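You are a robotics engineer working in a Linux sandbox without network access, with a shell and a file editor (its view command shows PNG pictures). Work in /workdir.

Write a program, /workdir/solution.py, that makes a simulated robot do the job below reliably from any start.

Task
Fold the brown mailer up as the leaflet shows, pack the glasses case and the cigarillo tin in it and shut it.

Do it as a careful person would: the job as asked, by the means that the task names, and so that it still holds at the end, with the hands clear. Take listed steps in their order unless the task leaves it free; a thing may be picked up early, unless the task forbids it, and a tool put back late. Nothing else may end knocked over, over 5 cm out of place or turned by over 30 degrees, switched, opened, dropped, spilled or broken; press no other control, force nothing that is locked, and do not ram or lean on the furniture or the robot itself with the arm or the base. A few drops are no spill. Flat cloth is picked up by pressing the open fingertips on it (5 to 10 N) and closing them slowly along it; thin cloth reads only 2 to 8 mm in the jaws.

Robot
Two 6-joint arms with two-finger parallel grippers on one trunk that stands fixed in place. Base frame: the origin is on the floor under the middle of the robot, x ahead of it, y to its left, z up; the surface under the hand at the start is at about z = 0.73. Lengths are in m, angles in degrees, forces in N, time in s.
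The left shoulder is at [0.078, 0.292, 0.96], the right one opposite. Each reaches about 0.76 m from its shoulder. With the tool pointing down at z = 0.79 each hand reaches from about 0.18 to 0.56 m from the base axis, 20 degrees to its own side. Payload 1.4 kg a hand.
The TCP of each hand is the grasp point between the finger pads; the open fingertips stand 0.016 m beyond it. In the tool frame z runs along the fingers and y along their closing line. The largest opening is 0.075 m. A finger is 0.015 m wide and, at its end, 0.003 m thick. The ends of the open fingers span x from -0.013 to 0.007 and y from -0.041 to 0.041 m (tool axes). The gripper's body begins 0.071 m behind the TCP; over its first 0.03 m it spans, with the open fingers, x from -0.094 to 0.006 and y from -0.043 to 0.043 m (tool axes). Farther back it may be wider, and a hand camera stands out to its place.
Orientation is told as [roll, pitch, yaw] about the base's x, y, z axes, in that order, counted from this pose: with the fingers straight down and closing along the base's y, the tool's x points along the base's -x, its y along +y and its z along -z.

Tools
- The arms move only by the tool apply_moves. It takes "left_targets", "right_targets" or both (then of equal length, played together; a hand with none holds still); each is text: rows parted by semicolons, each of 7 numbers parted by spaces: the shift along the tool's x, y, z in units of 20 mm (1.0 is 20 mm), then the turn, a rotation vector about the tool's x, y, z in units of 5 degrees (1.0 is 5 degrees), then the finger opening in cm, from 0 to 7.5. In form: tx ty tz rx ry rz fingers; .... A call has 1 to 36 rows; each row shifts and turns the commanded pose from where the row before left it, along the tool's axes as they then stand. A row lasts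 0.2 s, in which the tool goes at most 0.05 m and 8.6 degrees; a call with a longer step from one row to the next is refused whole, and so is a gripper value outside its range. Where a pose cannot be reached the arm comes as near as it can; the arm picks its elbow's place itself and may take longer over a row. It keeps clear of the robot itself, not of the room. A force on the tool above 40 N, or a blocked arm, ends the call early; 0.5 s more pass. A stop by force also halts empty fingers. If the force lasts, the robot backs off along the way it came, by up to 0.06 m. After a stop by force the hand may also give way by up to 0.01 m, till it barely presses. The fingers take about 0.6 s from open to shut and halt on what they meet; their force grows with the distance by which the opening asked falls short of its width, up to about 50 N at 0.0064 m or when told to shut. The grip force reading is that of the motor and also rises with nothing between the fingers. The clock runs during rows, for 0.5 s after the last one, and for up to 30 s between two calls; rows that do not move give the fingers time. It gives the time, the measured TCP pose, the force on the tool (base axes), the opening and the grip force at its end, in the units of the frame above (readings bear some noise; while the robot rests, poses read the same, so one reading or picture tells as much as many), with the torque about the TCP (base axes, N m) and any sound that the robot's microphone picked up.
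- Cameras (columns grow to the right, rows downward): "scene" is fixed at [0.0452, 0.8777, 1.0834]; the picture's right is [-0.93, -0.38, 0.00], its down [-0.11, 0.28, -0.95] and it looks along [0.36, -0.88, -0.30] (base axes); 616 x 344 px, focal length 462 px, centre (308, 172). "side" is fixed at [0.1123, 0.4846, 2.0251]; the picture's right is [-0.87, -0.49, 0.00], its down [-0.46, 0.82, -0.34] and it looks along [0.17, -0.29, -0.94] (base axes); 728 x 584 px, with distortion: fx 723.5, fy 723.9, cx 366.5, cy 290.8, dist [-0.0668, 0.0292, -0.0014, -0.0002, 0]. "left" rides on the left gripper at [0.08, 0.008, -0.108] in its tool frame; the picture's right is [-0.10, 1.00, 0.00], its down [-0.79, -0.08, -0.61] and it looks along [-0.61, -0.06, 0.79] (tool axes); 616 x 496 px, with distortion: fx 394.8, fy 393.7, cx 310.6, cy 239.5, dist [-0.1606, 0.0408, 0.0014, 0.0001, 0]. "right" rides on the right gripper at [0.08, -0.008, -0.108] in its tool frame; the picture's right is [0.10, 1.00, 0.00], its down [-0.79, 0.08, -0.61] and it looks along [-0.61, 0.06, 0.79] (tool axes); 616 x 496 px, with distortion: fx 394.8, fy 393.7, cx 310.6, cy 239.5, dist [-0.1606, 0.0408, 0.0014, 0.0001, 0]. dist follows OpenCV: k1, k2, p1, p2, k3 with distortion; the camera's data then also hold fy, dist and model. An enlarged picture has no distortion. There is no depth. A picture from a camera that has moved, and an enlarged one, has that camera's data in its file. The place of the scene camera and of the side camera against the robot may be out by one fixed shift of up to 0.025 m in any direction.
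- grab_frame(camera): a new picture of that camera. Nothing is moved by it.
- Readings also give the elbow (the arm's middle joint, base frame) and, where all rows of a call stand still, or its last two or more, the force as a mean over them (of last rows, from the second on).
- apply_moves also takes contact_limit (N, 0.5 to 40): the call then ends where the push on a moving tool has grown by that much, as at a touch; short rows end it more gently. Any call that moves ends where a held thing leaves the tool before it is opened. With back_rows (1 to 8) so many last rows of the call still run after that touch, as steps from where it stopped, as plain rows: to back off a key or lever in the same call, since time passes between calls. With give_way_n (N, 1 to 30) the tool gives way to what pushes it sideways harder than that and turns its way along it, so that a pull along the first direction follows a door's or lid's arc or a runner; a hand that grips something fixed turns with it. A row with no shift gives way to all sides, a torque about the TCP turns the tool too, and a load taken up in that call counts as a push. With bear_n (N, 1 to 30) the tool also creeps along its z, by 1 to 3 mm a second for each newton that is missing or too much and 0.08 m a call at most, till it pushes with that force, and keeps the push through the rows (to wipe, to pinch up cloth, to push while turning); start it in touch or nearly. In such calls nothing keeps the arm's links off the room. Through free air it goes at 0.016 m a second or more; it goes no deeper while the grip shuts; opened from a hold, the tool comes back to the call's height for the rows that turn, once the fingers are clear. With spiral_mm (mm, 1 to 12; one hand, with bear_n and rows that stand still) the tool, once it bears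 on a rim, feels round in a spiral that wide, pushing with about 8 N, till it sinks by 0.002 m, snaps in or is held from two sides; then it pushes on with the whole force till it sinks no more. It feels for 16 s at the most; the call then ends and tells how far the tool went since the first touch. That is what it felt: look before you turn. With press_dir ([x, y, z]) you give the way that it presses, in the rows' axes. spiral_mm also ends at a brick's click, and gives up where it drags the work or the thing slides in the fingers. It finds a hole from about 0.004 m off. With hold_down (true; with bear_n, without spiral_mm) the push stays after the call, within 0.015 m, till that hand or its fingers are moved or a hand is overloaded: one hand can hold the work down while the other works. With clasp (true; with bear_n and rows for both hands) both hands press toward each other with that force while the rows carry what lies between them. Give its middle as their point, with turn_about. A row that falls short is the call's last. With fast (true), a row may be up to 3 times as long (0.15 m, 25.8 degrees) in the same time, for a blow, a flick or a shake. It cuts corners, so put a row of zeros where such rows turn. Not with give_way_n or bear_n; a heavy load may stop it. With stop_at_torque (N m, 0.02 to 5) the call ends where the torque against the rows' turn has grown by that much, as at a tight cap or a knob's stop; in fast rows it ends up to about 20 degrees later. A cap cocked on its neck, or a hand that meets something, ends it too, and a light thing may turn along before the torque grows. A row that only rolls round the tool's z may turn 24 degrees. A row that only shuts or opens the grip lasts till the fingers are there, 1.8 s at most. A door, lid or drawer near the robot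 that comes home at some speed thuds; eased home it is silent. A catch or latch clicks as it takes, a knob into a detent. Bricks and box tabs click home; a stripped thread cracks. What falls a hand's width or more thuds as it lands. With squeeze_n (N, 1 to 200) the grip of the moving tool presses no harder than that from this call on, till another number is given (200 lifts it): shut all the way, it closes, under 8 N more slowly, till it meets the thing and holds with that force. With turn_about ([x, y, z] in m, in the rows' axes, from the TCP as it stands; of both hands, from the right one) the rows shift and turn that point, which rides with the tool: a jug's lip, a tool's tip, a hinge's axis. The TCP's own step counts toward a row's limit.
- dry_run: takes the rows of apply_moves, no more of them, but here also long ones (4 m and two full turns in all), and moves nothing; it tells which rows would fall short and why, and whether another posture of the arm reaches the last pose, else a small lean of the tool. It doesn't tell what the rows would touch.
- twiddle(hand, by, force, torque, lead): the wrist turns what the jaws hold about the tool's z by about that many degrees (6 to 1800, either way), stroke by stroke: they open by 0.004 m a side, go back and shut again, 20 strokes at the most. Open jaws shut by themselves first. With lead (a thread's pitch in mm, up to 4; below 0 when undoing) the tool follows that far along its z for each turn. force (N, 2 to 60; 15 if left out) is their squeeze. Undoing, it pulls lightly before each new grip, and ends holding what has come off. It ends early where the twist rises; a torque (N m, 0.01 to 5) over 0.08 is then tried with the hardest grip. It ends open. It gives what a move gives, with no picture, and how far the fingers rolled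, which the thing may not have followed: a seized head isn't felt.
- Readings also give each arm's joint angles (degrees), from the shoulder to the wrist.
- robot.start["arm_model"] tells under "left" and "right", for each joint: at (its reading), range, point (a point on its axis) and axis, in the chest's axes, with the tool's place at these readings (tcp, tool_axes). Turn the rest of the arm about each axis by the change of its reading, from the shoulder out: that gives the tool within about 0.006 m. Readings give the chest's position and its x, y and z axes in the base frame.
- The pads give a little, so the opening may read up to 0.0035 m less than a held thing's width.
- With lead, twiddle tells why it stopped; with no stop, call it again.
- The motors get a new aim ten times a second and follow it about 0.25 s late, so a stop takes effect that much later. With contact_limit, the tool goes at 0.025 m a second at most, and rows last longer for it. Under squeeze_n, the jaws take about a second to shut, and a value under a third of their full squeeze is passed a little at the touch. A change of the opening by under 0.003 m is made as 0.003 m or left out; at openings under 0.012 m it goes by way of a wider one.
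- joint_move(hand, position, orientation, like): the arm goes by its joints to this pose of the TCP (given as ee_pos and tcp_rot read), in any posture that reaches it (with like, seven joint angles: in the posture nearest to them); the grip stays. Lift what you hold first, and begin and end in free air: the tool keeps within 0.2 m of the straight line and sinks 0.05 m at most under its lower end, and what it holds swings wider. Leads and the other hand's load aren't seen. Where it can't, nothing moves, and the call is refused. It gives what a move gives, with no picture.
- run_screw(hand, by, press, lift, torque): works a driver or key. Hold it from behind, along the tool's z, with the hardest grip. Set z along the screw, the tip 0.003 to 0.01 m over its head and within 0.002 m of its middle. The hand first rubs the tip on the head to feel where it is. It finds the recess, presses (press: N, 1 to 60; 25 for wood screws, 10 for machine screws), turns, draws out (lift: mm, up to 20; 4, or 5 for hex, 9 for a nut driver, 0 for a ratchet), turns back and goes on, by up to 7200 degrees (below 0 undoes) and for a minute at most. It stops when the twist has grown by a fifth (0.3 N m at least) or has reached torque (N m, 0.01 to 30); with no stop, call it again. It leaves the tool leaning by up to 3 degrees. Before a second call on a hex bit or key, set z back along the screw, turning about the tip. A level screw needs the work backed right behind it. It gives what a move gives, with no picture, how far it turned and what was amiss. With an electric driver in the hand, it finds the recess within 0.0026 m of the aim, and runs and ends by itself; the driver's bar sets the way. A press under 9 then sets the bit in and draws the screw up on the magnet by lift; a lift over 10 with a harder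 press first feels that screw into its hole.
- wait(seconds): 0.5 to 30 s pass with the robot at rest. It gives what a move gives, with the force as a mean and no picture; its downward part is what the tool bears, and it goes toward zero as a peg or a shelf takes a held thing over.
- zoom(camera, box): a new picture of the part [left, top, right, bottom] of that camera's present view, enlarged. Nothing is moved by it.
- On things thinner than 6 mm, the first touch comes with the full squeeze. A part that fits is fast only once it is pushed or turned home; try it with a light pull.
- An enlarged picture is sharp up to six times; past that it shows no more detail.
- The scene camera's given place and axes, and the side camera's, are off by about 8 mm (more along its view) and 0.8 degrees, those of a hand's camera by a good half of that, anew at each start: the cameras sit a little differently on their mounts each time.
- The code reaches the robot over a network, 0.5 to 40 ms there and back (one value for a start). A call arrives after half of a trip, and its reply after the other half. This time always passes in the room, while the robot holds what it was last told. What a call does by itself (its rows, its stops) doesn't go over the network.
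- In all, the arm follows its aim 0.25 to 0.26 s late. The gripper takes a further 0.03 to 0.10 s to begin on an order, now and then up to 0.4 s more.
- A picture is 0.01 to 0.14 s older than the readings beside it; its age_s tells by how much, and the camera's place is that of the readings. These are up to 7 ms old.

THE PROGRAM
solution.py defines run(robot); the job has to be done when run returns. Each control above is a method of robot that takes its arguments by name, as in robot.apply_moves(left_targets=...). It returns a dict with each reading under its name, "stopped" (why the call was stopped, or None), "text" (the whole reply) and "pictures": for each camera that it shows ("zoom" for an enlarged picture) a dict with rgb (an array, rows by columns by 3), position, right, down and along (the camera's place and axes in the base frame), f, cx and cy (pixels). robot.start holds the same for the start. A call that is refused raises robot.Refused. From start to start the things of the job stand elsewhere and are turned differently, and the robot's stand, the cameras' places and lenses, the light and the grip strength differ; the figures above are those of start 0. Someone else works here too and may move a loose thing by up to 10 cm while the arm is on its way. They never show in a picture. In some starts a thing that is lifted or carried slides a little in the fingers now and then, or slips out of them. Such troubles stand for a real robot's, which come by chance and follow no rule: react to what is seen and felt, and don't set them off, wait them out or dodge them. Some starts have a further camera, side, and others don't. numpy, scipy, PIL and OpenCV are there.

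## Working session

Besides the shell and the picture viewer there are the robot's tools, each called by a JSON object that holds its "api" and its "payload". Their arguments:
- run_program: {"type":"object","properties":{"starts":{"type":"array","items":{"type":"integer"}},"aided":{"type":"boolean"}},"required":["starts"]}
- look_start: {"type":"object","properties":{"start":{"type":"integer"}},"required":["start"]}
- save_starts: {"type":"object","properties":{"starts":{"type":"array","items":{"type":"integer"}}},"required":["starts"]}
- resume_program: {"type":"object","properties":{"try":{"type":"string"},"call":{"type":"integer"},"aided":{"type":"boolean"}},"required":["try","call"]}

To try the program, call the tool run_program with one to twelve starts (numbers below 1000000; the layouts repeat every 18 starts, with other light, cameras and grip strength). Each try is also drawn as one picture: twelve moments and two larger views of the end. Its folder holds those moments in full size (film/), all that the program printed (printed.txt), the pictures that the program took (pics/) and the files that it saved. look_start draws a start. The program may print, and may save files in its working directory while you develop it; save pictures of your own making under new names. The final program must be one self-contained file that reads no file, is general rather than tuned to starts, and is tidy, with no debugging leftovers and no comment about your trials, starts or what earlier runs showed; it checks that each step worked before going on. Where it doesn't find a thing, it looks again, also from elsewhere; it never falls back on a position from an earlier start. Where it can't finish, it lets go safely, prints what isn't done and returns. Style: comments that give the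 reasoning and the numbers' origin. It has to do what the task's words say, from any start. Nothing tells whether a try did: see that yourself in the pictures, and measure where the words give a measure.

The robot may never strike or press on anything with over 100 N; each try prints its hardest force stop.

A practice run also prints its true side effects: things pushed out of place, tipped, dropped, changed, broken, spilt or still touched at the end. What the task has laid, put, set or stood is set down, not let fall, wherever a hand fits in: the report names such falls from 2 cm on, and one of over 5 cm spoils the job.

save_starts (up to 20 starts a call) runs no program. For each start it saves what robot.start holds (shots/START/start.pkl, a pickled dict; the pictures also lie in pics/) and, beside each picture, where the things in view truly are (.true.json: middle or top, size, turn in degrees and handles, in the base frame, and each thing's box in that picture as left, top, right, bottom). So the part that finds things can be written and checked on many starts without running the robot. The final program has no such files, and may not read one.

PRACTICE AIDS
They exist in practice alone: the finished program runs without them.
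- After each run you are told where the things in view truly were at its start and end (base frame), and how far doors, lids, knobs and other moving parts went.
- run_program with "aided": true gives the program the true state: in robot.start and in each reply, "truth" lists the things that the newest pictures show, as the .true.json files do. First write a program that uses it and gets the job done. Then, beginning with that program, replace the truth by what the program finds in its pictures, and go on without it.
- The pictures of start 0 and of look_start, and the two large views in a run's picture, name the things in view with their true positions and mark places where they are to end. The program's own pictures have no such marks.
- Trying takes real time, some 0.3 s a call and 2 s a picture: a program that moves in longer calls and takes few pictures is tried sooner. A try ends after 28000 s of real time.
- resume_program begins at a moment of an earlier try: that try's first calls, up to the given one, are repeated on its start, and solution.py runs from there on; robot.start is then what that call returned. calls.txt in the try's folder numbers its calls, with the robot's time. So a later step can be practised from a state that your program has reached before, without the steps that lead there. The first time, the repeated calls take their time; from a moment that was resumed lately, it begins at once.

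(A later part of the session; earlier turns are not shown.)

```bash
cd /workdir/dev; cat job.py
```

```text
CREASE = {'left': 'L', 'right': 'R'}
NOBODY = Sweep(1, None, None)
MOMENT = 1.26
LID = ('lid', 'flap', 'wingL', 'wingR')

def lean(yaw=0, pitch=0, roll=0):
    """Hand attitude in the box frame; pitch points the fingers toward the lid, roll toward the left."""
    return turn(U, roll) @ turn(V, -pitch) @ turn(UP, yaw) @ R0

def rise(e, deg):
    """Along a panel that lay in direction e and has risen by deg, and the way in which it folds on."""
    t = np.radians(deg)
    return e * np.cos(t) + UP * np.sin(t), UP * np.cos(t) - e * np.sin(t)

def slack(w, up=0.0):
    return w._replace(p=w.p + UP * up, force=FREE)

def few(ways, n=5):
    return [ways[i] for i in np.linspace(0, len(ways) - 1, n).round().astype(int)]

def via(keys, n):
    """n rows evenly along a table of key values."""
    keys = np.array(keys, float)
    return np.column_stack([np.interp(np.linspace(0, len(keys) - 1, n), range(len(keys)), k) for k in keys.T])

Goods = namedtuple('Goods', 'name size pose floor')
Panel = namedtuple('Panel', 'names hinge e length width')

class Job(Rig):
    packed = 0.0
    def angle(self, *names):
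        return sum(self.world.angles()[n] for n in names)
    def lift_off(self, h, by=0.04):
        a = self.arm[h].aim
        self.move({h: [slack(a), slack(a, by)]})
    def holds(self, h, spots, press):
        s = SIDE[h]
        leans = [(0, 10, 20), (0, 25, 35), (-30, 20, 30), (-60, 10, 20), (-60, 20, 35), (0, 10, 45), (-30, 35, 20), (-30, 30, 45), (-90, 0, 45), (30, 25, 30), (0, 45, 15), (0, 25, 20), (-30, 20, 15), (0, 25, 5)]
        return [self.way((u, v, 3 + self.packed * 1000), lean(s * yaw, pitch, -s * roll), 0, (0, 0, -press)) for u, v in spots for yaw, pitch, roll in leans]
    def hold(self, h, w):
        if self.arm[h].aim.force.any(): self.lift_off(h)
        if self.room(h, [slack(w, 0.03), w]) < 0.005: self.park(OTHER[h])
        self.travel(h, slack(w, 0.02))
        self.move({h: [slack(w), w]}, step=0.01)
    def park(self, h):
        if self.arm[h].aim.force.any(): self.lift_off(h)
        self.travel(h, Way(np.array([0.3, 0.42 if h == 'left' else -0.25, 0.97]), R0, 7.5))
    def pairing(self, h, options, plan, spots, press=16, only=None, **folds):
        """An option for hand h, and a place for the other hand to hold the card down, that leave both of them most room."""
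        g = OTHER[h]
        holds = [(w, self.sweep(g, [w])) for w in self.holds(g, spots, press)]
        holds = [(w, b) for w, b in holds if b.spare > 0 and all(self.world.off_card(b.true[b.true[:, 2] > TABLE + 0.03], f) > 0.002 for f in [{}] + [{n: a * k for n, a in folds.items()} for k in np.linspace(0.12, 1, 8) if folds])]
        found = [(-1, None, None)]
        for o in options:
            mine = self.sweep(h, plan(o), only=only)
            if mine.spare < -0.006: continue
            found += [(min(mine.spare, b.spare + 0.005, gap(mine, b), 0.016), o, w) for w, b in holds]
            if max(f[0] for f in found) > 0.015: break
        return max(found, key=lambda f: f[0])
    def pair(self, h, options, plan, spots, **kw):
        """Has the other hand hold the card down, and gives the option for hand h."""
        g = OTHER[h]
        now = self.arm[g].aim
        if now.force.any() and min(np.linalg.norm(self.inB(now.p + now.R @ TIP)[:2] - s) for s in spots) < 15:
            try: return self.best(h, options[:3], plan, least=0.005, only=kw.get('only'))
            except Halt: pass
        spare, o, w = self.pairing(h, options, plan, spots, **kw)
        if spare < -0.006: raise Halt('no room for both arms (%.3f)' % spare)
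        self.note('pair %.3f %s hold %s %s' % (spare, o, self.inB(w.p + w.R @ TIP).round(), to_rpy(self.world.frame()[0].T @ w.R).round()))
        self.hold(g, w)
        return o
    def edge_lift(self, P, R):
        c, e, L = P.hinge, P.e, P.length
        need = MOMENT * P.width / L
        N = 1 + 3 * need if len(P.names) == 1 else 5
        pad = np.sign(R[:, 1] @ e)
        at = lambda r, z, f=(0, 0, 0): self.way(c + e * r + UP * z, R, 7.5, f, pad)
        near = [at(L + 7, 30), at(L + 6, 8)]
        bite = [at(L + 6, 0, -3 * UP), at(L, 0, -4.5 * e - 1.5 * UP), at(L, 0, -N * e)]
        lift = []
        for deg in range(5, 51 + 20 * (len(P.names) - 1), 5):
            r, t = rise(e, deg)
            lift.append(self.way(c + r * L, R, 7.5, t * need * min(1, deg / 20) - r * N * (1 - deg / 150), pad))
        return near, bite, lift, [at(r @ e * L + 10, r[2] * L + 2), at(L + 9, L * 0.6)]
    def push(self, c, e, L, deg, need, R, grip, drop=12):
        """The pad of the outer finger against the underside of a panel of length L that stands at deg."""
        r, t = rise(e, deg)
        down = R[:, 2] - np.cross(e, UP) * (R[:, 2] @ np.cross(e, UP))
        down = unit(down)
        tip = r * L + down * min(drop, L * r[2] - 4) if down @ t < 0 else r * (L - drop)
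        return self.way(c + UP * 1.5 + tip - t * 1.5, R, grip, need * (t - r * np.interp(deg, (20, 45, 90), (1.5, 1, 0))), np.sign(R[:, 1] @ e))
    def overfold(self, P, R, grip, start, top):
        need = MOMENT * P.width / (P.length - 8)
        more = 2.6 if P.names == ['front'] else 1
        ways = [self.push(P.hinge, P.e, P.length, deg, need * np.interp(deg, (start, start + 18, 130, 150), (0.3, 1, 1, more)), R, grip) for deg in np.linspace(start, top, 24)]
        return [slack(ways[0])._replace(p=ways[0].p + self.world.frame()[0] @ P.e * 0.01)] + ways
    def brace(self, h, force):
        """The holding hand h leans against this push."""
        w = self.arm[h].aim
        f = -0.5 * force[:3] * [1, 1, 0] + w.force[:3] * UP
        return w._replace(force=np.r_[f, np.cross(w.R @ TIP, f)])
    def work(self, h, ways, step, rest=0):
        """Hand h pushes along these way points while the holding hand leans against each push."""
        ways = fill(self.arm[h].aim, ways, step, 7)
        self.move({h: ways, OTHER[h]: [self.brace(OTHER[h], w.force) for w in ways]}, step=0.05, deg=8, rest=rest)
    def raise_edge(self, h, P, R):
        near = self.edge_lift(P(), R)[0]
        self.travel(h, near[0])
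        self.move({h: near[1:]}, step=0.012)
        self.look(h)
        near, bite, lift, off = self.edge_lift(P(), R)
        self.move({h: near[1:]})
        self.settle(h)
        self.move({h: bite[:1]}, step=0.004)
        self.move({h: bite[1:2]}, step=0.003)
        self.work(h, bite[2:] + lift, 0.006); self.note('lifted')
        self.work(h, off, 0.01)
        self.look(h); self.note('let go')
        if self.angle(*P().names) < 8: raise Halt('the %s did not come up' % P().names[-1])
    def crease_flat(self, h, panel, attitude, options, top, spots):
        """options: (place along the hinge, lean along the hinge, tilt while folding over)"""
        def plan(o):
            near, bite, lift, _ = self.edge_lift(panel(o), attitude(o, 7))
            return [near[1], bite[2], lift[-1]] + few(self.overfold(panel(o), attitude(o, o[2]), o[3], 20, top))
        o = self.pair(h, options, plan, spots, **{panel(options[0]).names[0]: top})
        P, R = panel(o), attitude(o, o[2])
        self.raise_edge(h, lambda: P, attitude(o, 7))
        ways = self.overfold(P, R, o[3], self.angle(*P.names), top)
        self.move({h: [slack(ways[0], 0.02), ways[0]]}, step=0.015)
        self.work(h, ways[1:], 0.007, rest=12); self.note('over')
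        back = [slack(w) for w in self.overfold(P, R, o[3], 0.6 * top - 15, top)[:0:-4]]
        self.work(h, back + [slack(back[-1], 0.04)], 0.015)
        self.look(h); self.note('rest')
    def back_ear(self, h):
        s = SIDE[h]
        self.crease_flat(h, lambda o: Panel(['bear' + CREASE[h]], np.array([o[0], s * 95, 0]), s * V, 54.3, 62), lambda o, tilt: lean(0, o[1], -s * tilt),
                         [(88, p, t, 3) for p in (0, 12, 24, 36) for t in (10, 25, 40)], 150, [(30, -s * 20), (30, -s * 50), (10, -s * 50)])
    def front_wall(self, h):
        s = SIDE[h]
        self.crease_flat(h, lambda o: Panel(['front'], np.array([-59, s * o[0], 0]), -U, 68, 190), lambda o, tilt: turn(V, -tilt) @ lean(s * 90, 0, -s * o[1]),
                         [(v, r, 7, g) for r in (0, 12, 24) for v in (30, 45) for g in (7.5, 5)], 157, [(28, 0), (28, -s * 15)])
    def side_panel(self, h, u):
        return Panel(['top' + CREASE[h], 'inner' + CREASE[h]], np.array([u, SIDE[h] * 170, 0]), SIDE[h] * V, 68.3, 112)
    def inner_hinge(self, h, u, outer, hook):
        """Where the inner wall turns, with the bend shared alike by the two creases of the top strip."""
        e = SIDE[h] * V
        return U * u + e * 98.2 + rise(e, outer)[0] * 68.1 + rise(e, outer + hook / 2)[0] * 6.7
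    def side_up(self, h, outer, fold_to):
        s = SIDE[h]
        def path(o, hook):
            keys = [(0, hook), (5, 45), (0.3 * outer, 55), (0.55 * outer, 55), (0.83 * outer, 55), (outer, 65), (outer, 90), (outer, fold_to)]
            return [self.push(self.inner_hinge(h, o[0], A, K), s * V, 65.3, A + K, 1.8, lean(0, o[1], -s * o[2]), 3, drop=15) for A, K in via(keys, 29)]
        def plan(o):
            near, bite, lift, _ = self.edge_lift(self.side_panel(h, o[0]), lean(0, o[1], -s * 7))
            return [near[1], bite[2], lift[-1]] + few(path(o, 20))
        o = self.pair(h, [(-5, p, t) for p in (0, 12, 24, 36) for t in (15, 30)], plan, [(10, -s * 30), (10, -s * 55), (-12, -s * 20), (-12, -s * 45)])
        P = self.side_panel(h, o[0])
        self.raise_edge(h, lambda: P, lean(0, o[1], -s * 7))
        ways = path(o, self.angle(*P.names))
        first = slack(ways[0])._replace(p=ways[0].p + self.world.frame()[0] @ P.e * 0.01)
        self.move({h: [slack(first, 0.02), first]}, step=0.015)
        self.work(h, ways, 0.01, rest=8); self.note('over')
        self.work(h, [slack(w, 0.003) for w in ways[:12:-3]] + [slack(ways[13], 0.05)], 0.015)
        self.look(h); self.note('rest')
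    def on_panel(self, name, uv, along, edge, grip, force=(0, 0, 0), **folds):
        """The jaws astride a panel, folded as given: fingertips at uv of the blank, fingers along one way of it, their straight edge facing another."""
        Rs, ts = fold({**self.world.angles(), **folds})
        R, t = Rs[NAMES.index(name)], ts[NAMES.index(name)]
        z = unit(along); x = unit(edge - z * (z @ edge))
        return self.way(R @ [*uv, 0] + t * 1000, R @ np.column_stack([x, np.cross(z, x), z]), grip, force)
    def front_ear(self, h):
        s, name = SIDE[h], 'fear' + CREASE[h]
        def at(o, deg, grip=0, wall=85):
            return self.on_panel(name, (-98, s * 130), turn(UP, s * o[0]) @ U, -s * V, grip, **{'front': wall, name: deg})
        def astride(o, deg, wall=85, spare=0, push=0):
            """The hand is turned to o[1] already; its nearer pad lies against the end of the ear, which stands at deg."""
            w, behind = at(o, o[1], 0, wall), np.radians(o[1] - deg)
            grip = min(7.5, 4 + (o[1] - ear) * 0.07)
            off = w.R[:, 1] * np.sign(w.R[:, 1] @ (at(o, o[1] - 10, 0, wall).p - w.p))
            shift = w.R[:, 0] * max(0, 46 - 54 * np.cos(behind)) + off * (54 * np.sin(behind) + 1.5 + spare - grip * 5) - UP * 10
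            return Way(w.p + shift / 1000, w.R, grip, np.r_[-off * push, np.cross(w.R @ TIP, -off * push) * 0.5])
        ear, clear = self.angle(name), lambda o: np.interp(o[1] - ear, (0, 35), (18, 7))
        options = [(lean, ear + ahead) for ahead in (0, 20, 35, 50, 62, 72) for lean in (0, -15, 15, -30, 30)]
        o = self.pair(h, options, lambda o: [astride(o, ear, spare=clear(o)), at(o, 55), at(o, 100), at(o, 153)], [(30, -s * 20), (30, -s * 50), (10, -s * 50)], **{name: 153})
        self.travel(h, slack(astride(o, ear, self.angle('front'), clear(o)), 0.05))
        self.look(h)
        ear, wall = self.angle(name), self.angle('front')
        self.move({h: [astride(o, ear, wall, clear(o))]}); self.note('astride')
        wall = 91
        drawn = [astride(o, deg, wall, 0, 2.5) for deg in np.arange(ear, o[1] - 22, 7)]
        self.move({h: drawn + [at(o, o[1], self.arm[h].aim.grip, wall), at(o, o[1], 0, wall)]}, step=0.01, rest=2, squeeze_n=20); self.note('gripped')
        self.move({h: [at(o, deg, 0, wall) for deg in np.arange(153, o[1], -8)[::-1]]}, deg=8.3, rest=12); self.note('over')
        self.move({h: [at(o, deg, 0, wall) for deg in range(140, 89, -10)] + [at(o, 90, 2, wall)]}, rest=1)
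        self.lift_off(h, 0.05)
        self.look(h); self.note('rest')
    def on_ear(self, h, deg, pitch, grip=0, force=(0, 0, 0), depth=26):
        """Astride the standing back ear, with the back wall risen by deg."""
        r, t = rise(U, deg)
        return self.way(U * 59 + SIDE[h] * V * 95 + UP * 1.5 + r * 33 + t * depth, lean(0, pitch, 0), grip, force)
    def back_wall(self, h):
        """Swings the back wall up by its ear, in strokes, and keeps it pressed down there."""
        s, g = SIDE[h], OTHER[h]
        def stroke(start, pitch):
            end = min(94, start + 48 - pitch)
            return [self.on_ear(h, deg, 48 - end + deg, 0, -UP * np.interp(deg, (55, 90), (0, 6))) for deg in np.linspace(start, end, 9)], end
        for _ in range(5):
            start = self.angle('back')
            pitch = self.pair(h, [p for p in (-20, -12, -4, 4, 12, 20) if p > start - 56], lambda p: few(stroke(start, p)[0], 3), [(-10, -s * 10), (10, -s * 20), (-20, -s * 30)], back=90)
            if start < 5:
                self.travel(h, slack(stroke(start, pitch)[0][0], 0.045)._replace(grip=4))
                self.look(h)
            ways, end = stroke(start, pitch)
            self.move({h: [slack(ways[0])._replace(grip=3)]}, step=0.015); self.note('astride')
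            self.move({h: [slack(ways[0])]}, rest=2, squeeze_n=50)
            self.move({h: ways}, rest=3); self.note('up')
            if end > 88: break
            back = few(ways[::-1], 9)[:1 + int(8 * 24 / (end - start))]
            self.move({h: back + [slack(back[-1])._replace(grip=3)]}, rest=1)
            self.look(h); self.note('rest')
        self.move({h: [self.on_ear(h, 91, 45, 0, -10 * UP)]})
        self.lift_off(g, 0.11)
        self.look(g); self.note('held')
    def roll(self, h):
        s = SIDE[h]; e = s * V
        names = [n + CREASE[h] for n in ('outer', 'top', 'inner')]
        def at(u, pitch, v, z, tilt, grip, inward, down):
            return self.way((u, s * v, z), lean(0, pitch, -s * tilt), grip, -e * inward - UP * down, s)
        def swing(o, A, K):
            out = []
            for a in np.linspace(A - 10, 82, 14):
                k, r, need = [np.interp(a, (A, A + 17, 82), x) for x in ((K, K + 8, 70), (22, 22, 28), (0.3, 2, 2.7))]
                along, t = rise(e, a + k)
                p = self.inner_hinge(h, 0, a, 10) + UP * 1.5 + along * r - t * 1.5
                span = np.clip(p[2] - 30, 0, 42)
                out.append(at(*o, p @ e + span, p[2] - span, 45, span / 7, -need * t @ e, -need * t[2]))
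            return out
        def shut(o):
            keys = [(*o, 47, 45, 6, 2.5, 2), (*o, 48, 30, 5.4, 3, 2.5), (*o, 47, 15, 4.8, 3, 3), (22, 44, 43, 5, 4, 2.5, 4), (26, 47, 36, 0, 3.2, 2, 4), (26, 47, 30, 0, 2.4, 1, 2)]
            return [at(u, pitch, 99.7, *k) for u, pitch, *k in via(keys, 16)]
        heel = lambda z, grip, down=0: self.way((-36, s * 94.8, z), lean(0, 47, 0), grip, -down * UP, tip=HEEL)
        A, K = self.angle(names[0]), self.angle(*names[1:])
        options, plan = [(15, 40), (20, 46), (5, 32)], lambda o: few(swing(o, A, K), 3) + few(shut(o), 3) + [heel(70, 0, 14)]
        o = self.best(h, options, plan, only=LID) if self.arm[OTHER[h]].aim.force.any() else self.pair(h, options, plan, [(-10, -s * 30), (-10, -s * 50), (10, -s * 40)], only=LID)
        ways = swing(o, A, K)
        self.travel(h, slack(ways[0], 0.02)); self.note('near')
        self.move({h: ways[:7]}, step=0.01); self.note('half')
        self.move({h: ways[7:] + shut(o)[:1]}, step=0.01); self.note('swung')
        self.move({h: shut(o)[1:]}, step=0.01); self.note('down')
        self.sounds = ''
        for _ in range(3):
            self.move({h: [heel(86, 1.6), heel(90, 0)]}, rest=4, squeeze_n=50); self.note('pinched %.4f' % self.arm[h].opening)
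            if self.arm[h].opening > 0.0105: continue
            for f in (3, 10):
                if 'click' in self.sounds: break
                self.move({h: [heel(73, 0, f)]}, step=0.005, rest=2, squeeze_n=5); self.note('pressed %.4f ' % self.arm[h].opening + 'CLICK' * ('click' in self.sounds))
            if 'click' in self.sounds: break
        self.let_go(h)
    def let_go(self, h, grip=4, by=0.08):
        w = slack(self.arm[h].aim)
        self.move({h: [w, w._replace(grip=grip)]}, rest=1)
        out = w._replace(p=w.p - w.R[:, 2] * by, grip=grip)
        self.move({h: [out, slack(out, max(0, TABLE + 0.1 - (out.p + out.R @ TIP)[2]))]})
        self.look(h); self.note('free')
    def carried(self, w, pose):
        """The way point w, moved along with the mailer from where that lies to this pose."""
        Rb, c = self.world.frame()
        D = rotmat(UP * pose[2]) @ Rb.T
        return Way(np.r_[pose[:2], TABLE] + D @ (w.p - c), D @ w.R, w.grip, np.r_[D @ w.force[:3], D @ w.force[3:]])
    def drag(self, h, goal):
        self.park(OTHER[h])
        def path(o):
            now = self.world.x[self.world.at['box']]
            return [self.carried(self.on_ear(h, 0, o, 0, -UP), now + (goal - now) * t) for t in np.linspace(0, 1, 5)]
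        o = self.best(h, [0, 12, 24, -12, 36], path)
        self.travel(h, slack(self.on_ear(h, 0, o, 4), 0.045))
        self.look(h)
        self.move({h: [self.on_ear(h, 0, o, 4)]}, step=0.015)
        self.move({h: [self.on_ear(h, 0, o)]}, rest=2, squeeze_n=50)
        self.move({h: path(o)}, step=0.012, deg=3)
        self.settle(h)
        self.world.x[self.world.at['box']] = goal
        self.let_go(h, by=0.05)
    def on_goods(self, thing, o, grip, pose=None, floor=None):
        """The jaws across the goods' width, leaning by o[1] toward one end, the fingertips 3 mm above what the goods lie on."""
        x, y, yaw = thing.pose if pose is None else pose
        R = rotmat(UP * (yaw + np.pi * o[0])) @ lean(0, o[1], 0)
        at = np.array([x, y, (thing.floor if floor is None else floor) + 0.003]) + unit(R[:, 0] * [1, 1, 0]) * 0.002
        return Way(at - R @ (TIP + [0.005, 0, 0]), R, grip)
    def pack(self, thing):
        h, floor = 'right', TABLE + 2 * HALF + self.packed
        self.park('left')
        wide = thing.size[1] * 100
        def place(o, grip):
            x, y, yaw = self.world.x[self.world.at['box']]
            return self.on_goods(thing, (0, o[1]), grip, (*self.B(-2, 0, 0)[:2], yaw + np.pi / 2), floor)
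        o = self.best(h, [(end, lean) for lean in (20, 30, 10, 40) for end in (0, 1)], lambda o: [self.on_goods(thing, o, 7.5), slack(place(o, wide), 0.085), place(o, wide)])
        w = self.on_goods(thing, o, 7.5)
        self.travel(h, slack(w, 0.04))
        self.move({h: [slack(w, 0.012)]}); self.settle(h); self.move({h: [w]}, step=0.006); self.note('around')
        self.move({h: [w._replace(grip=0)]}, rest=4, squeeze_n=25); self.note('gripped %.4f' % self.arm[h].opening)
        over = slack(place(o, 0), TABLE + 0.085 - floor)
        self.move({h: [slack(w, 0.035)._replace(grip=0)]}, carrying=True)
        Rb = self.world.frame()[0]
        stage = over._replace(p=over.p + Rb @ [-0.035, -0.2, 0])
        self.travel(h, stage, np.array([[*(self.arm[h].aim.R.T @ (UP * 0.007 + unit(w.R[:, 0] * [1, 1, 0]) * d) + TIP), 0.025] for d in (-0.05, 0, 0.05)]))
        self.move({h: [over._replace(p=over.p + Rb @ [-0.02, 0, 0]), over]}, carrying=True); self.note('over')
        self.settle(h)
        self.move({h: [slack(place(o, 0), 0.012), slack(place(o, 0), -0.002)]}, step=0.012, rest=1, carrying=True); self.note('set')
        self.move({h: [place(o, wide + 0.7)]}, rest=2)
        over = over._replace(grip=wide + 0.7)
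        self.move({h: [over, over._replace(p=over.p + Rb @ [-0.02, -0.02, 0.01])]})
        self.packed += thing.size[2]
        self.look(h); self.note('rest')
    def on_flap(self, h, o, lid, flap, grip=0, press=0):
        """The jaws astride the flap at o[0] from its middle, the fingers slanting inward by o[1]."""
        s = SIDE[h]
        return self.on_panel('flap', (241.5 + 14, s * o[0]), turn(UP, s * o[1]) @ -U, s * V, grip, -press * UP, lid=lid, flap=flap)
    def wing(self, h):
        s, name = SIDE[h], 'wing' + CREASE[h]
        def at(o, deg, need=0, off=0):
            Rs, ts = fold({**self.world.angles(), name: deg, 'lid': self.angle('lid') + 3.3 * need * np.cos(np.radians(deg))})
            R, t = Rs[NAMES.index(name)], ts[NAMES.index(name)]
            hand = turn(V, -np.interp(deg, (60, 140), (0, o[1]))) @ lean(-s * 90, 0, -s * o[0])
            return self.way(R @ [183, s * (87.5 + 44), -4.5 - off] + t * 1000, hand, 0, R[:, 2] * need)
        plan = lambda o: [at(o, 0, 0, 14)] + [at(o, deg, 3.2) for deg in (0, 50, 90, 125, 160)]
        o = self.pair(h, [(r, p) for r in (55, 45, 35) for p in (30, 45)], plan, [(-8, -s * 15), (-8, -s * 30)], only=('flap',), **{name: 160})
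        start = self.angle(name)
        first = at(o, start, 0, 14)
        aside = lambda w: w._replace(p=w.p + self.world.frame()[0] @ V * s * 0.04)
        self.travel(h, aside(first))
        self.move({h: [first]}); self.note('behind')
        self.work(h, [at(o, deg, np.interp(deg - start, (0, 15), (0.5, 3.2))) for deg in np.linspace(start, 165, 22)], 0.01, rest=12); self.note('over')
        back = [at(o, deg, 0, 3) for deg in range(150, 79, -10)]
        self.work(h, back + [aside(back[-1])], 0.025)
        self.look(h); self.note('rest')
    def flap(self, h):
        s = SIDE[h]
        path = lambda o: [self.on_flap(h, o, -o[2] * min(1, deg / 60), deg) for deg in np.linspace(0, 112, 15)]
        o = self.pair(h, [(-10, r, back) for back in (18, 25, 32) for r in (45, 58, 30)], lambda o: few(path(o)), [(-8, -s * 15), (-8, -s * 30)])
        w = self.on_flap(h, o, self.angle('lid'), self.angle('flap'), 4)
        self.travel(h, slack(w, 0.07))
        self.move({h: [w]}, step=0.02)
        self.move({h: [w._replace(grip=0)]}, rest=2, squeeze_n=50); self.note('gripped')
        self.move({h: path(o)}, rest=2); self.note('over')
        w = self.on_flap(h, o, 5, 62)
        self.move({h: [self.on_flap(h, o, lid, flap) for lid, flap in via([(-o[2], 110), (0, 70), (20, 62)], 12)] + [w, w._replace(grip=3)]}, rest=1)
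        self.move({h: [w._replace(p=w.p - w.R[:, 2] * 0.08, grip=3)]})
        self.look(h); self.note('rest')
    def on_lid(self, h, o, lid, flap, pitch, r, push=(0, 0)):
        """One fingertip on the flap, r from its crease, and the other on the lid: the jaws hold the corner like a V-block."""
        Rs, ts = fold({**self.world.angles(), 'lid': lid, 'flap': flap})
        (A, a), (B, b) = [(Rs[NAMES.index(n)], ts[NAMES.index(n)] * 1000) for n in ('lid', 'flap')]
        R = turn(V, -pitch) @ lean(-SIDE[h] * 90, 0, -SIDE[h] * o[1])
        back = turn(V, -pitch) @ U
        front = B @ [241.5 + r, SIDE[h] * o[0], -1.5] + b
        gap = np.clip(((a - front) @ A[:, 2] - 1.5) / (back @ A[:, 2]), 0, 75)
        return self.way(front + back * gap / 2, R, gap / 10, B[:, 2] * push[0] + A[:, 2] * push[1])
```

```bash
cd /workdir/dev; cat dbg.py steps.py e22.py e24.py loc.py t2.py t3.py t4.py t5.py mk.sh
```

```text
import pickle, os
np.set_printoptions(precision=1, suppress=True, linewidth=200)
def truth(r):
    return {t['name'].replace('brown mailer', '').strip() or 'box': t for t in r.get('truth', [])}
SHORT = {'front wall': 'front', 'back wall': 'back', 'lid': 'lid'}
for _s, _n in (('left', 'L'), ('right', 'R')):
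    SHORT.update({_s + ' front ear': 'fear' + _n, _s + ' back ear': 'bear' + _n, _s + ' outer wall': 'outer' + _n, _s + ' wall top': 'top' + _n, _s + ' inner wall': 'inner' + _n, _s + ' lid wing': 'wing' + _n})
def tangles(r):
    return {SHORT.get(n, 'flap' if 'flap' in n else n): t['now'] for n, t in truth(r).items() if 'now' in t}
def angles(r):
    T = truth(r)
    s = ' '.join('%s=%.0f' % (n, a) for n, a in tangles(r).items() if abs(a) > 0.7)
    if 'box' in T: s += ' box %s %s t%s' % (T['box']['centre'], T['box']['yaw'] + 90, T['box']['tilt'])
    return s
def zoom(robot, c, p, half):
    cam = robot.start['pictures'].get(c) or CAMS[c]; d = np.array(p) - cam['position']
    H, W = cam['rgb'].shape[:2]
    z = d @ cam['along']; x = cam['cx'] + cam['f'] * (d @ cam['right']) / z; y = cam['cy'] + cam['f'] * (d @ cam['down']) / z
    w = cam['f'] * half / z
    return robot.zoom(camera=c, box=[int(max(0, x - w * W / H)), int(max(0, y - w)), int(min(W, x + w * W / H)), int(min(H, y + w))])
CAMS = {}; LOG = []
class Counted:
    def __init__(self, robot, n=0): self._r, self.n, self.start, self.Refused = robot, n, robot.start, robot.Refused
    def __getattr__(self, k):
        def f(**kw):
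            self.n += 1
            return getattr(self._r, k)(**kw)
        return f
def save(rig, name):
    r = rig.robot; rig.robot = None
    CAMS.update({c: p for c, p in r.start['pictures'].items() if c in ('scene', 'side')})
    pickle.dump(dict(n=r.n, cams=CAMS, last=rig.last, world={k: v for k, v in vars(rig.world).items() if k != 'kin'}, kin={h: vars(k) for h, k in rig.world.kin.items()},
                     arm={h: {k: tuple(v) if k in ('aim', 'cmd') else v for k, v in vars(a).items() if k not in ('world', 'kin')} for h, a in rig.arm.items()},
                     extra={k: v for k, v in vars(rig).items() if k not in ('robot', 'last', 'world', 'arm')}), open('%s.pkl' % name, 'wb'))
    rig.robot = r
    print('SAVED', name, 'at call', r.n)
def load(robot, path, cls=None):
    d = pickle.load(open(path, 'rb'))
    rig = object.__new__(cls or Aided); rig.robot = Counted(robot, d['n']); rig.last = d['last']; CAMS.update(d['cams'])
    rig.robot.start = dict(robot.start, pictures=dict(CAMS))
    rig.world = object.__new__(World); vars(rig.world).update(d['world']); rig.world.kin = {}
    rig.arm = {}; vars(rig).update(d['extra'])
    for h in HANDS:
        k = rig.world.kin[h] = object.__new__(Kin); vars(k).update(d['kin'][h])
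        a = rig.arm[h] = object.__new__(Arm); vars(a).update(d['arm'][h]); a.aim, a.cmd = Way(*a.aim[:3], np.r_[a.aim[3], 0, 0, 0][:6]), Way(*a.cmd[:3]); a.world, a.kin = rig.world, k
    return rig
class Aided(Job):
    pics = False
    def __init__(self, robot):
        Job.__init__(self, Counted(robot)); self.true_box()
    def take(self, r):
        old = {h: a.q.copy() for h, a in self.arm.items()}
        Job.take(self, r)
        for h, a in self.arm.items():
            LOG.append((h, r['time_s'], old[h], a.q.copy(), a.lag.copy(), a.play.copy(), a.aim.force.copy(), a.q_aim - a.q_true(), gravity_torque(a.kin, a.q)))
    def true_box(self):
        T = truth(self.last); W = self.world
        if 'box' in T:
            W.x[W.at['box']] = [*T['box']['centre'][:2], np.radians(T['box']['yaw'] + 90)]
            for k, sd in enumerate((0.0005, 0.0005, 0.005)): W.loosen(W.at['box'].start + k, sd, keep=False)
        for n, v in tangles(self.last).items():
            if n in HINGES: W.set_fold(n, v, 0.3)
    def look(self, h, tips=False):
        self.true_box(); W = self.world
        s = self.shoot(h); t = self.find_tips(s) if tips else None
        if t is not None: self.tips[h].append(t); W.mount[h] = np.median(self.tips[h], 0)
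        f = W.update(s, tries=6 if tips else 1)
        if tips: print('  look', h, None if t is None else t * 1000, f['good'], f['seen'], '%.1f' % f['cost'], np.degrees(W.x[W.at[h]]), np.degrees(W.local[h]))
        self.true_box()
    def note(self, tag):
        print('%5.1f #%d %s | %s | %s' % (self.last['time_s'], self.robot.n, tag, self.changes(), ' '.join('%s F%s' % (self.inB(a.true()[0] + a.true()[1] @ TIP).round(), a.force.round()) for a in self.arm.values())))
        if self.pics and tag[:4] not in ('pair', 'best', 'let ', 'lift'): zoom(self.robot, 'scene', self.B(20, 0, 50), 0.16)
    def changes(self):
        old = getattr(self, 'shown', {}); new = {n: a for n, a in tangles(self.last).items() if abs(a - old.get(n, 0)) > 0.9}; self.shown = {**old, **new}
        b = truth(self.last).get('box')
        return ' '.join('%s=%.0f' % x for x in new.items()) + (' box %.0f %.0f %.0f t%.0f' % (b['centre'][0] * 1000, b['centre'][1] * 1000, b['yaw'] + 90, b['tilt']) if b else '')
    def calib(self):
        self.tips = {h: [] for h in HANDS}
        z = FREE
        self.move({'left': [Way(np.array([0.27, 0.5, 0.98]), turn(UP, 30) @ R0, 7.5, z)], 'right': [Way(np.array([0.3, -0.35, 0.98]), R0, 7.5, z)]}, step=0.04, deg=8)
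        for h, sg in SIDE.items():
            home = self.arm[h].aim
            for u, v, zz, yaw, tilt in ((60, 100, 150, 0, 0), (20, 120, 100, -60, 20), (60, 60, 100, 50, 10)):
                p = self.B(u, sg * v, zz)
                out = unit(np.r_[(p - [0.06, sg * 0.3, 0])[:2], 0])
                far = np.linalg.norm((p - [0.06, sg * 0.3, 0])[:2])
                R = turn(np.cross(out, UP), tilt + max(0, far - 0.42) * 200) @ turn(UP, np.degrees(np.arctan2(out[1], out[0])) + sg * yaw) @ R0
                self.move({h: [Way(p, R, 7.5, z)]}, rest=2, step=0.04, deg=8)
                self.look(h, True)
            self.move({h: [home]}, step=0.04, deg=8)
def play(j, steps, first=0, last=99):
    import traceback
    try:
        for k, (f, *a) in list(enumerate(steps))[first:last]:
            print('--', k, f, a[0] if a else ''); getattr(j, f)(*a); save(j, 's%d' % (k + 1))
    except Exception as e:
        print('HALT', repr(e), traceback.format_exc()[-400:] if not isinstance(e, Halt) else ''); j.note('halt')
    pickle.dump(LOG, open('log.pkl', 'wb'))
L_, R_ = HANDS
def show(j, h, tag, pad=0):
    a = j.arm[h]; p, Rt = a.true(); tip = TIP + [0, pad * a.opening / 2, 0]
    print('%5.1f #%d' % (j.last['time_s'], j.robot.n), tag, angles(j.last), 'pad', j.inB(p + Rt @ tip), 'aim', j.inB(a.aim.p + a.aim.R @ tip), 'lag', np.degrees(a.lag), 'F', a.force @ j.world.frame()[0])
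L_, R_ = HANDS
STEPS=[('back_ear',L_),('drag',L_,np.array([0.385,0.14,np.radians(-3)])),('front_wall',L_),('front_ear',L_),('side_up',L_,44,100),('back_ear',R_),('front_ear',R_),('side_up',R_,90,112),('back_wall',L_),('roll',R_),('let_go',L_),('roll',L_)]
def run(robot):
    j = load(robot, '/workdir/runs/039_start2/s11.pkl')
    j.pics = True
    j.lift_off('right', 0.035); j.note('up')
    play(j, STEPS, 11, 13)
def run(robot):
    j = load(robot, '/workdir/runs/039_start2/s11.pkl')
    def note(tag):
        A = tangles(j.last); a = j.arm['left']
        print('%5.1f #%d %s' % (j.last['time_s'], j.robot.n, tag), [A.get(n) for n in ('outerL', 'topL', 'innerL', 'front', 'back', 'fearL', 'bearL')], j.inB(a.true()[0] + a.true()[1] @ TIP), a.force.round(), a.opening, 'click' in j.sounds, truth(j.last).get('box', {}).get('centre'))
    Aided.note = lambda self, tag: note(tag)
    j.lift_off('right', 0.035); j.note('up')
    j.roll('left')
    save(j, 'r')
    j.robot.grab_frame(camera='left')
    j.robot.grab_frame(camera='right')
    h = 'left'
    for u in (0, 30):
        w = lambda z, f=0: j.way((u, 93, z), lean(0, 35, 0), 0, -f * UP)
        j.move({h: [w(100), w(82)]}); j.settle(h); j.note('above')
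        for f in (0, 5, 10, 16):
            j.move({h: [w(71, f)]}, step=0.004, rest=1); j.note('press %d' % f)
        j.move({h: [w(100)]})
    j.travel(h, j.way((-20, 200, 150), lean(0, 30, 0), 0))
    j.lift_off('right', 0.1)
    j.travel('right', j.way((0, 40, 110), lean(90, 0, 0), 7.5))
    j.robot.grab_frame(camera='right')
    j.robot.zoom(camera='right', box=[150, 120, 460, 370])
import sys, time, copy, pickle, traceback
sys.path.insert(0, '/workdir/dev')
from sim import Sim
for f in 'base vis body est arm job'.split(): exec(compile(open('/workdir/dev/%s.py' % f).read(), f, 'exec'))
np.set_printoptions(precision=1, suppress=True, linewidth=220)
LAG_GAIN = np.zeros(6); FLEX = 0
class Loc(Job):
    quiet = False; loud = False
    def __init__(self, sim, err=0):
        Job.__init__(self, sim); self.err = err
        for h in HANDS:
            self.world.x[self.world.at[h]] = 0; self.arm[h].sync(sim.start)
            sim.off[h] = err * np.radians([0.12, 0.12, 0.15, 0.25, 0.25, 0.6]) * sim.rng.normal(size=6)
        self.look()
    def look(self, h=None, *a, **k):
        s, W = self.robot, self.world
        p, yaw, tilt = s.pose(); n = s.rng.normal
        W.x[W.at['box']] = [p[0] + n() * self.err * 0.0006, p[1] + n() * self.err * 0.0006, np.radians(yaw + n() * self.err * 0.4)]
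        W.x[W.at['fold']] = np.radians([a + (abs(a) > 3) * n() * self.err * 2 for a in s.angles().values()])
    def note(self, tag):
        s = self.robot; p, yaw, tilt = s.pose(); s.frames.append(s.snap(tag[:30]))
        for k in [k for k in s.touch if k[0] == 'board' and k[1] in ('case', 'tin')]: del s.touch[k]
        t = s.touched()
        if not self.quiet and (self.loud or tag[:4] in ('pair','best','over','rest','held','free','pinc','done')): print('%5.1f %s | %s | box %.0f %.0f %.1f t%.0f | %s' % (s.d.time, tag, self.changes(), p[0] * 1000, p[1] * 1000, yaw, tilt, t))
def _ch(self):
    old = getattr(self, 'shown', {}); new = {n: a for n, a in self.robot.angles().items() if abs(a - old.get(n, 0)) > 1.5}; self.shown = {**old, **new}
    return ' '.join('%s=%.0f' % x for x in new.items())
Loc.changes = _ch
def keep(j, name): pickle.dump(j, open('/tmp/%s.pkl' % name, 'wb'))
def back(name):
    j = pickle.load(open('/tmp/%s.pkl' % name, 'rb')); j.robot.frames = []; return j
def attempt(f):
    try: f()
    except Halt as e: print('HALT', e)
def why(j, h, ways, other=None):
    kin = j.arm[h].kin; q = kin.guess(ways[0].p)
    for w in ways:
        q, err = kin.ik(w.p, w.R, q); b = balls(kin, q, w.grip)
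        print('  ', h, j.inB(w.p), 'err %.3f' % err, np.degrees(q).round(), 'beam %.3f' % off_box(b[:, :3], b[:, 3], *BEAM), 'card %.3f' % j.world.off_card(b), '' if other is None else 'other %.3f' % apart(b, other))
import mujoco
def contacts(j, pat):
    s = j.robot; f = np.zeros(6); out = []
    for i, c in enumerate(s.d.contact):
        n = s.gname[c.geom1] + '/' + s.gname[c.geom2]
        if pat in n:
            mujoco.mj_contactForce(s.m, s.d, i, f)
            if f[0] > 0.02: out.append('%s at %s n%s N%.1f T%.1f' % (n, j.inB(c.pos), (c.frame[:3] @ j.world.frame()[0] * 10).round(), f[0], np.hypot(f[1], f[2])))
    return '; '.join(out)
def trace(j, fn, t0=0, t1=1e9):
    s = j.robot
    def adv(T, aim=None):
        Sim.advance(s, T, aim)
        if t0 <= s.d.time <= t1: print('   %.1f' % s.d.time, fn())
    s.advance = adv
exec(open('/workdir/dev/loc.py').read()); exec(open('/workdir/dev/steps.py').read())
import sys
k0=int(sys.argv[1]) if len(sys.argv)>1 else 0
k1=int(sys.argv[2]) if len(sys.argv)>2 else 99
j=Loc(Sim(2)) if k0==0 else back('a%d'%k0); s=j.robot
def go():
    for k,(f,*a) in list(enumerate(STEPS))[k0:k1]:
        print('--',k,f,a[0] if a else ''); getattr(j,f)(*a); keep(j,'a%d'%(k+1))
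attempt(go)
s.film(([f for f in s.frames if f[3][:4] not in ('pair','best','let ','lift')]+[s.snap()])[-12:],half=0.22)
exec(open('/workdir/dev/loc.py').read())
def boxed(start=2, box=(0.385,0.14,-3), goods=False, **kw):
    s=Sim(start, box=box, **kw); m,d=s.m,s.d
    A=dict(front=89.3,back=89.3,fearL=89.5,fearR=89.5,bearL=89.5,bearR=89.5,outerL=89.8,outerR=89.8,topL=90,topR=90,innerL=90,innerR=90)
    for n,a in A.items():
        i=HINGES.index(n); d.qpos[s.hq[i]]=m.qpos_spring[s.hq[i]]=np.radians(a); s.peak[i]=120
    if goods:
        for n,z in (('case',0.733+0.0107),('tin',0.733+0.0212+0.0092)):
            a=m.body(n).jntadr[0]; q=m.jnt_qposadr[a]; y=np.radians(box[2]+90)
            d.qpos[q:q+7]=[box[0],box[1],z,np.cos(y/2),0,0,np.sin(y/2)]
    s.advance(0.4); return Loc(s)
def thing(j,n,size):
    p,yaw,t=j.robot.pose(n); return Goods(n,size,(p[0],p[1],np.radians(yaw)),0.738)
def show(j,half=0.22,n=12,**kw):
    s=j.robot; s.film(([f for f in s.frames if f[3][:4] not in ('pair','best')]+[s.snap()])[-n:],half=half,at=(0,0,0.1),**kw)
exec(open('/workdir/dev/t3.py').read())
j=boxed(); j.loud=True
def go():
    j.pack(thing(j,'case',(0.135,0.052,0.021))); j.pack(thing(j,'tin',(0.105,0.048,0.018)))
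    for n in ('case','tin'): p,y,t=j.robot.pose(n); print(n,j.inB(p),y,t)
    keep(j,'g')
attempt(go); show(j)
exec(open('/workdir/dev/t3.py').read())
j=back('g'); j.loud=True
def go():
    j.wing('left'); j.wing('right'); keep(j,'w'); j.flap('right'); keep(j,'f')
attempt(go); show(j)
#!/bin/bash
cd /workdir/dev; cat "$@" > ../solution.py; python3 -m py_compile ../solution.py
```

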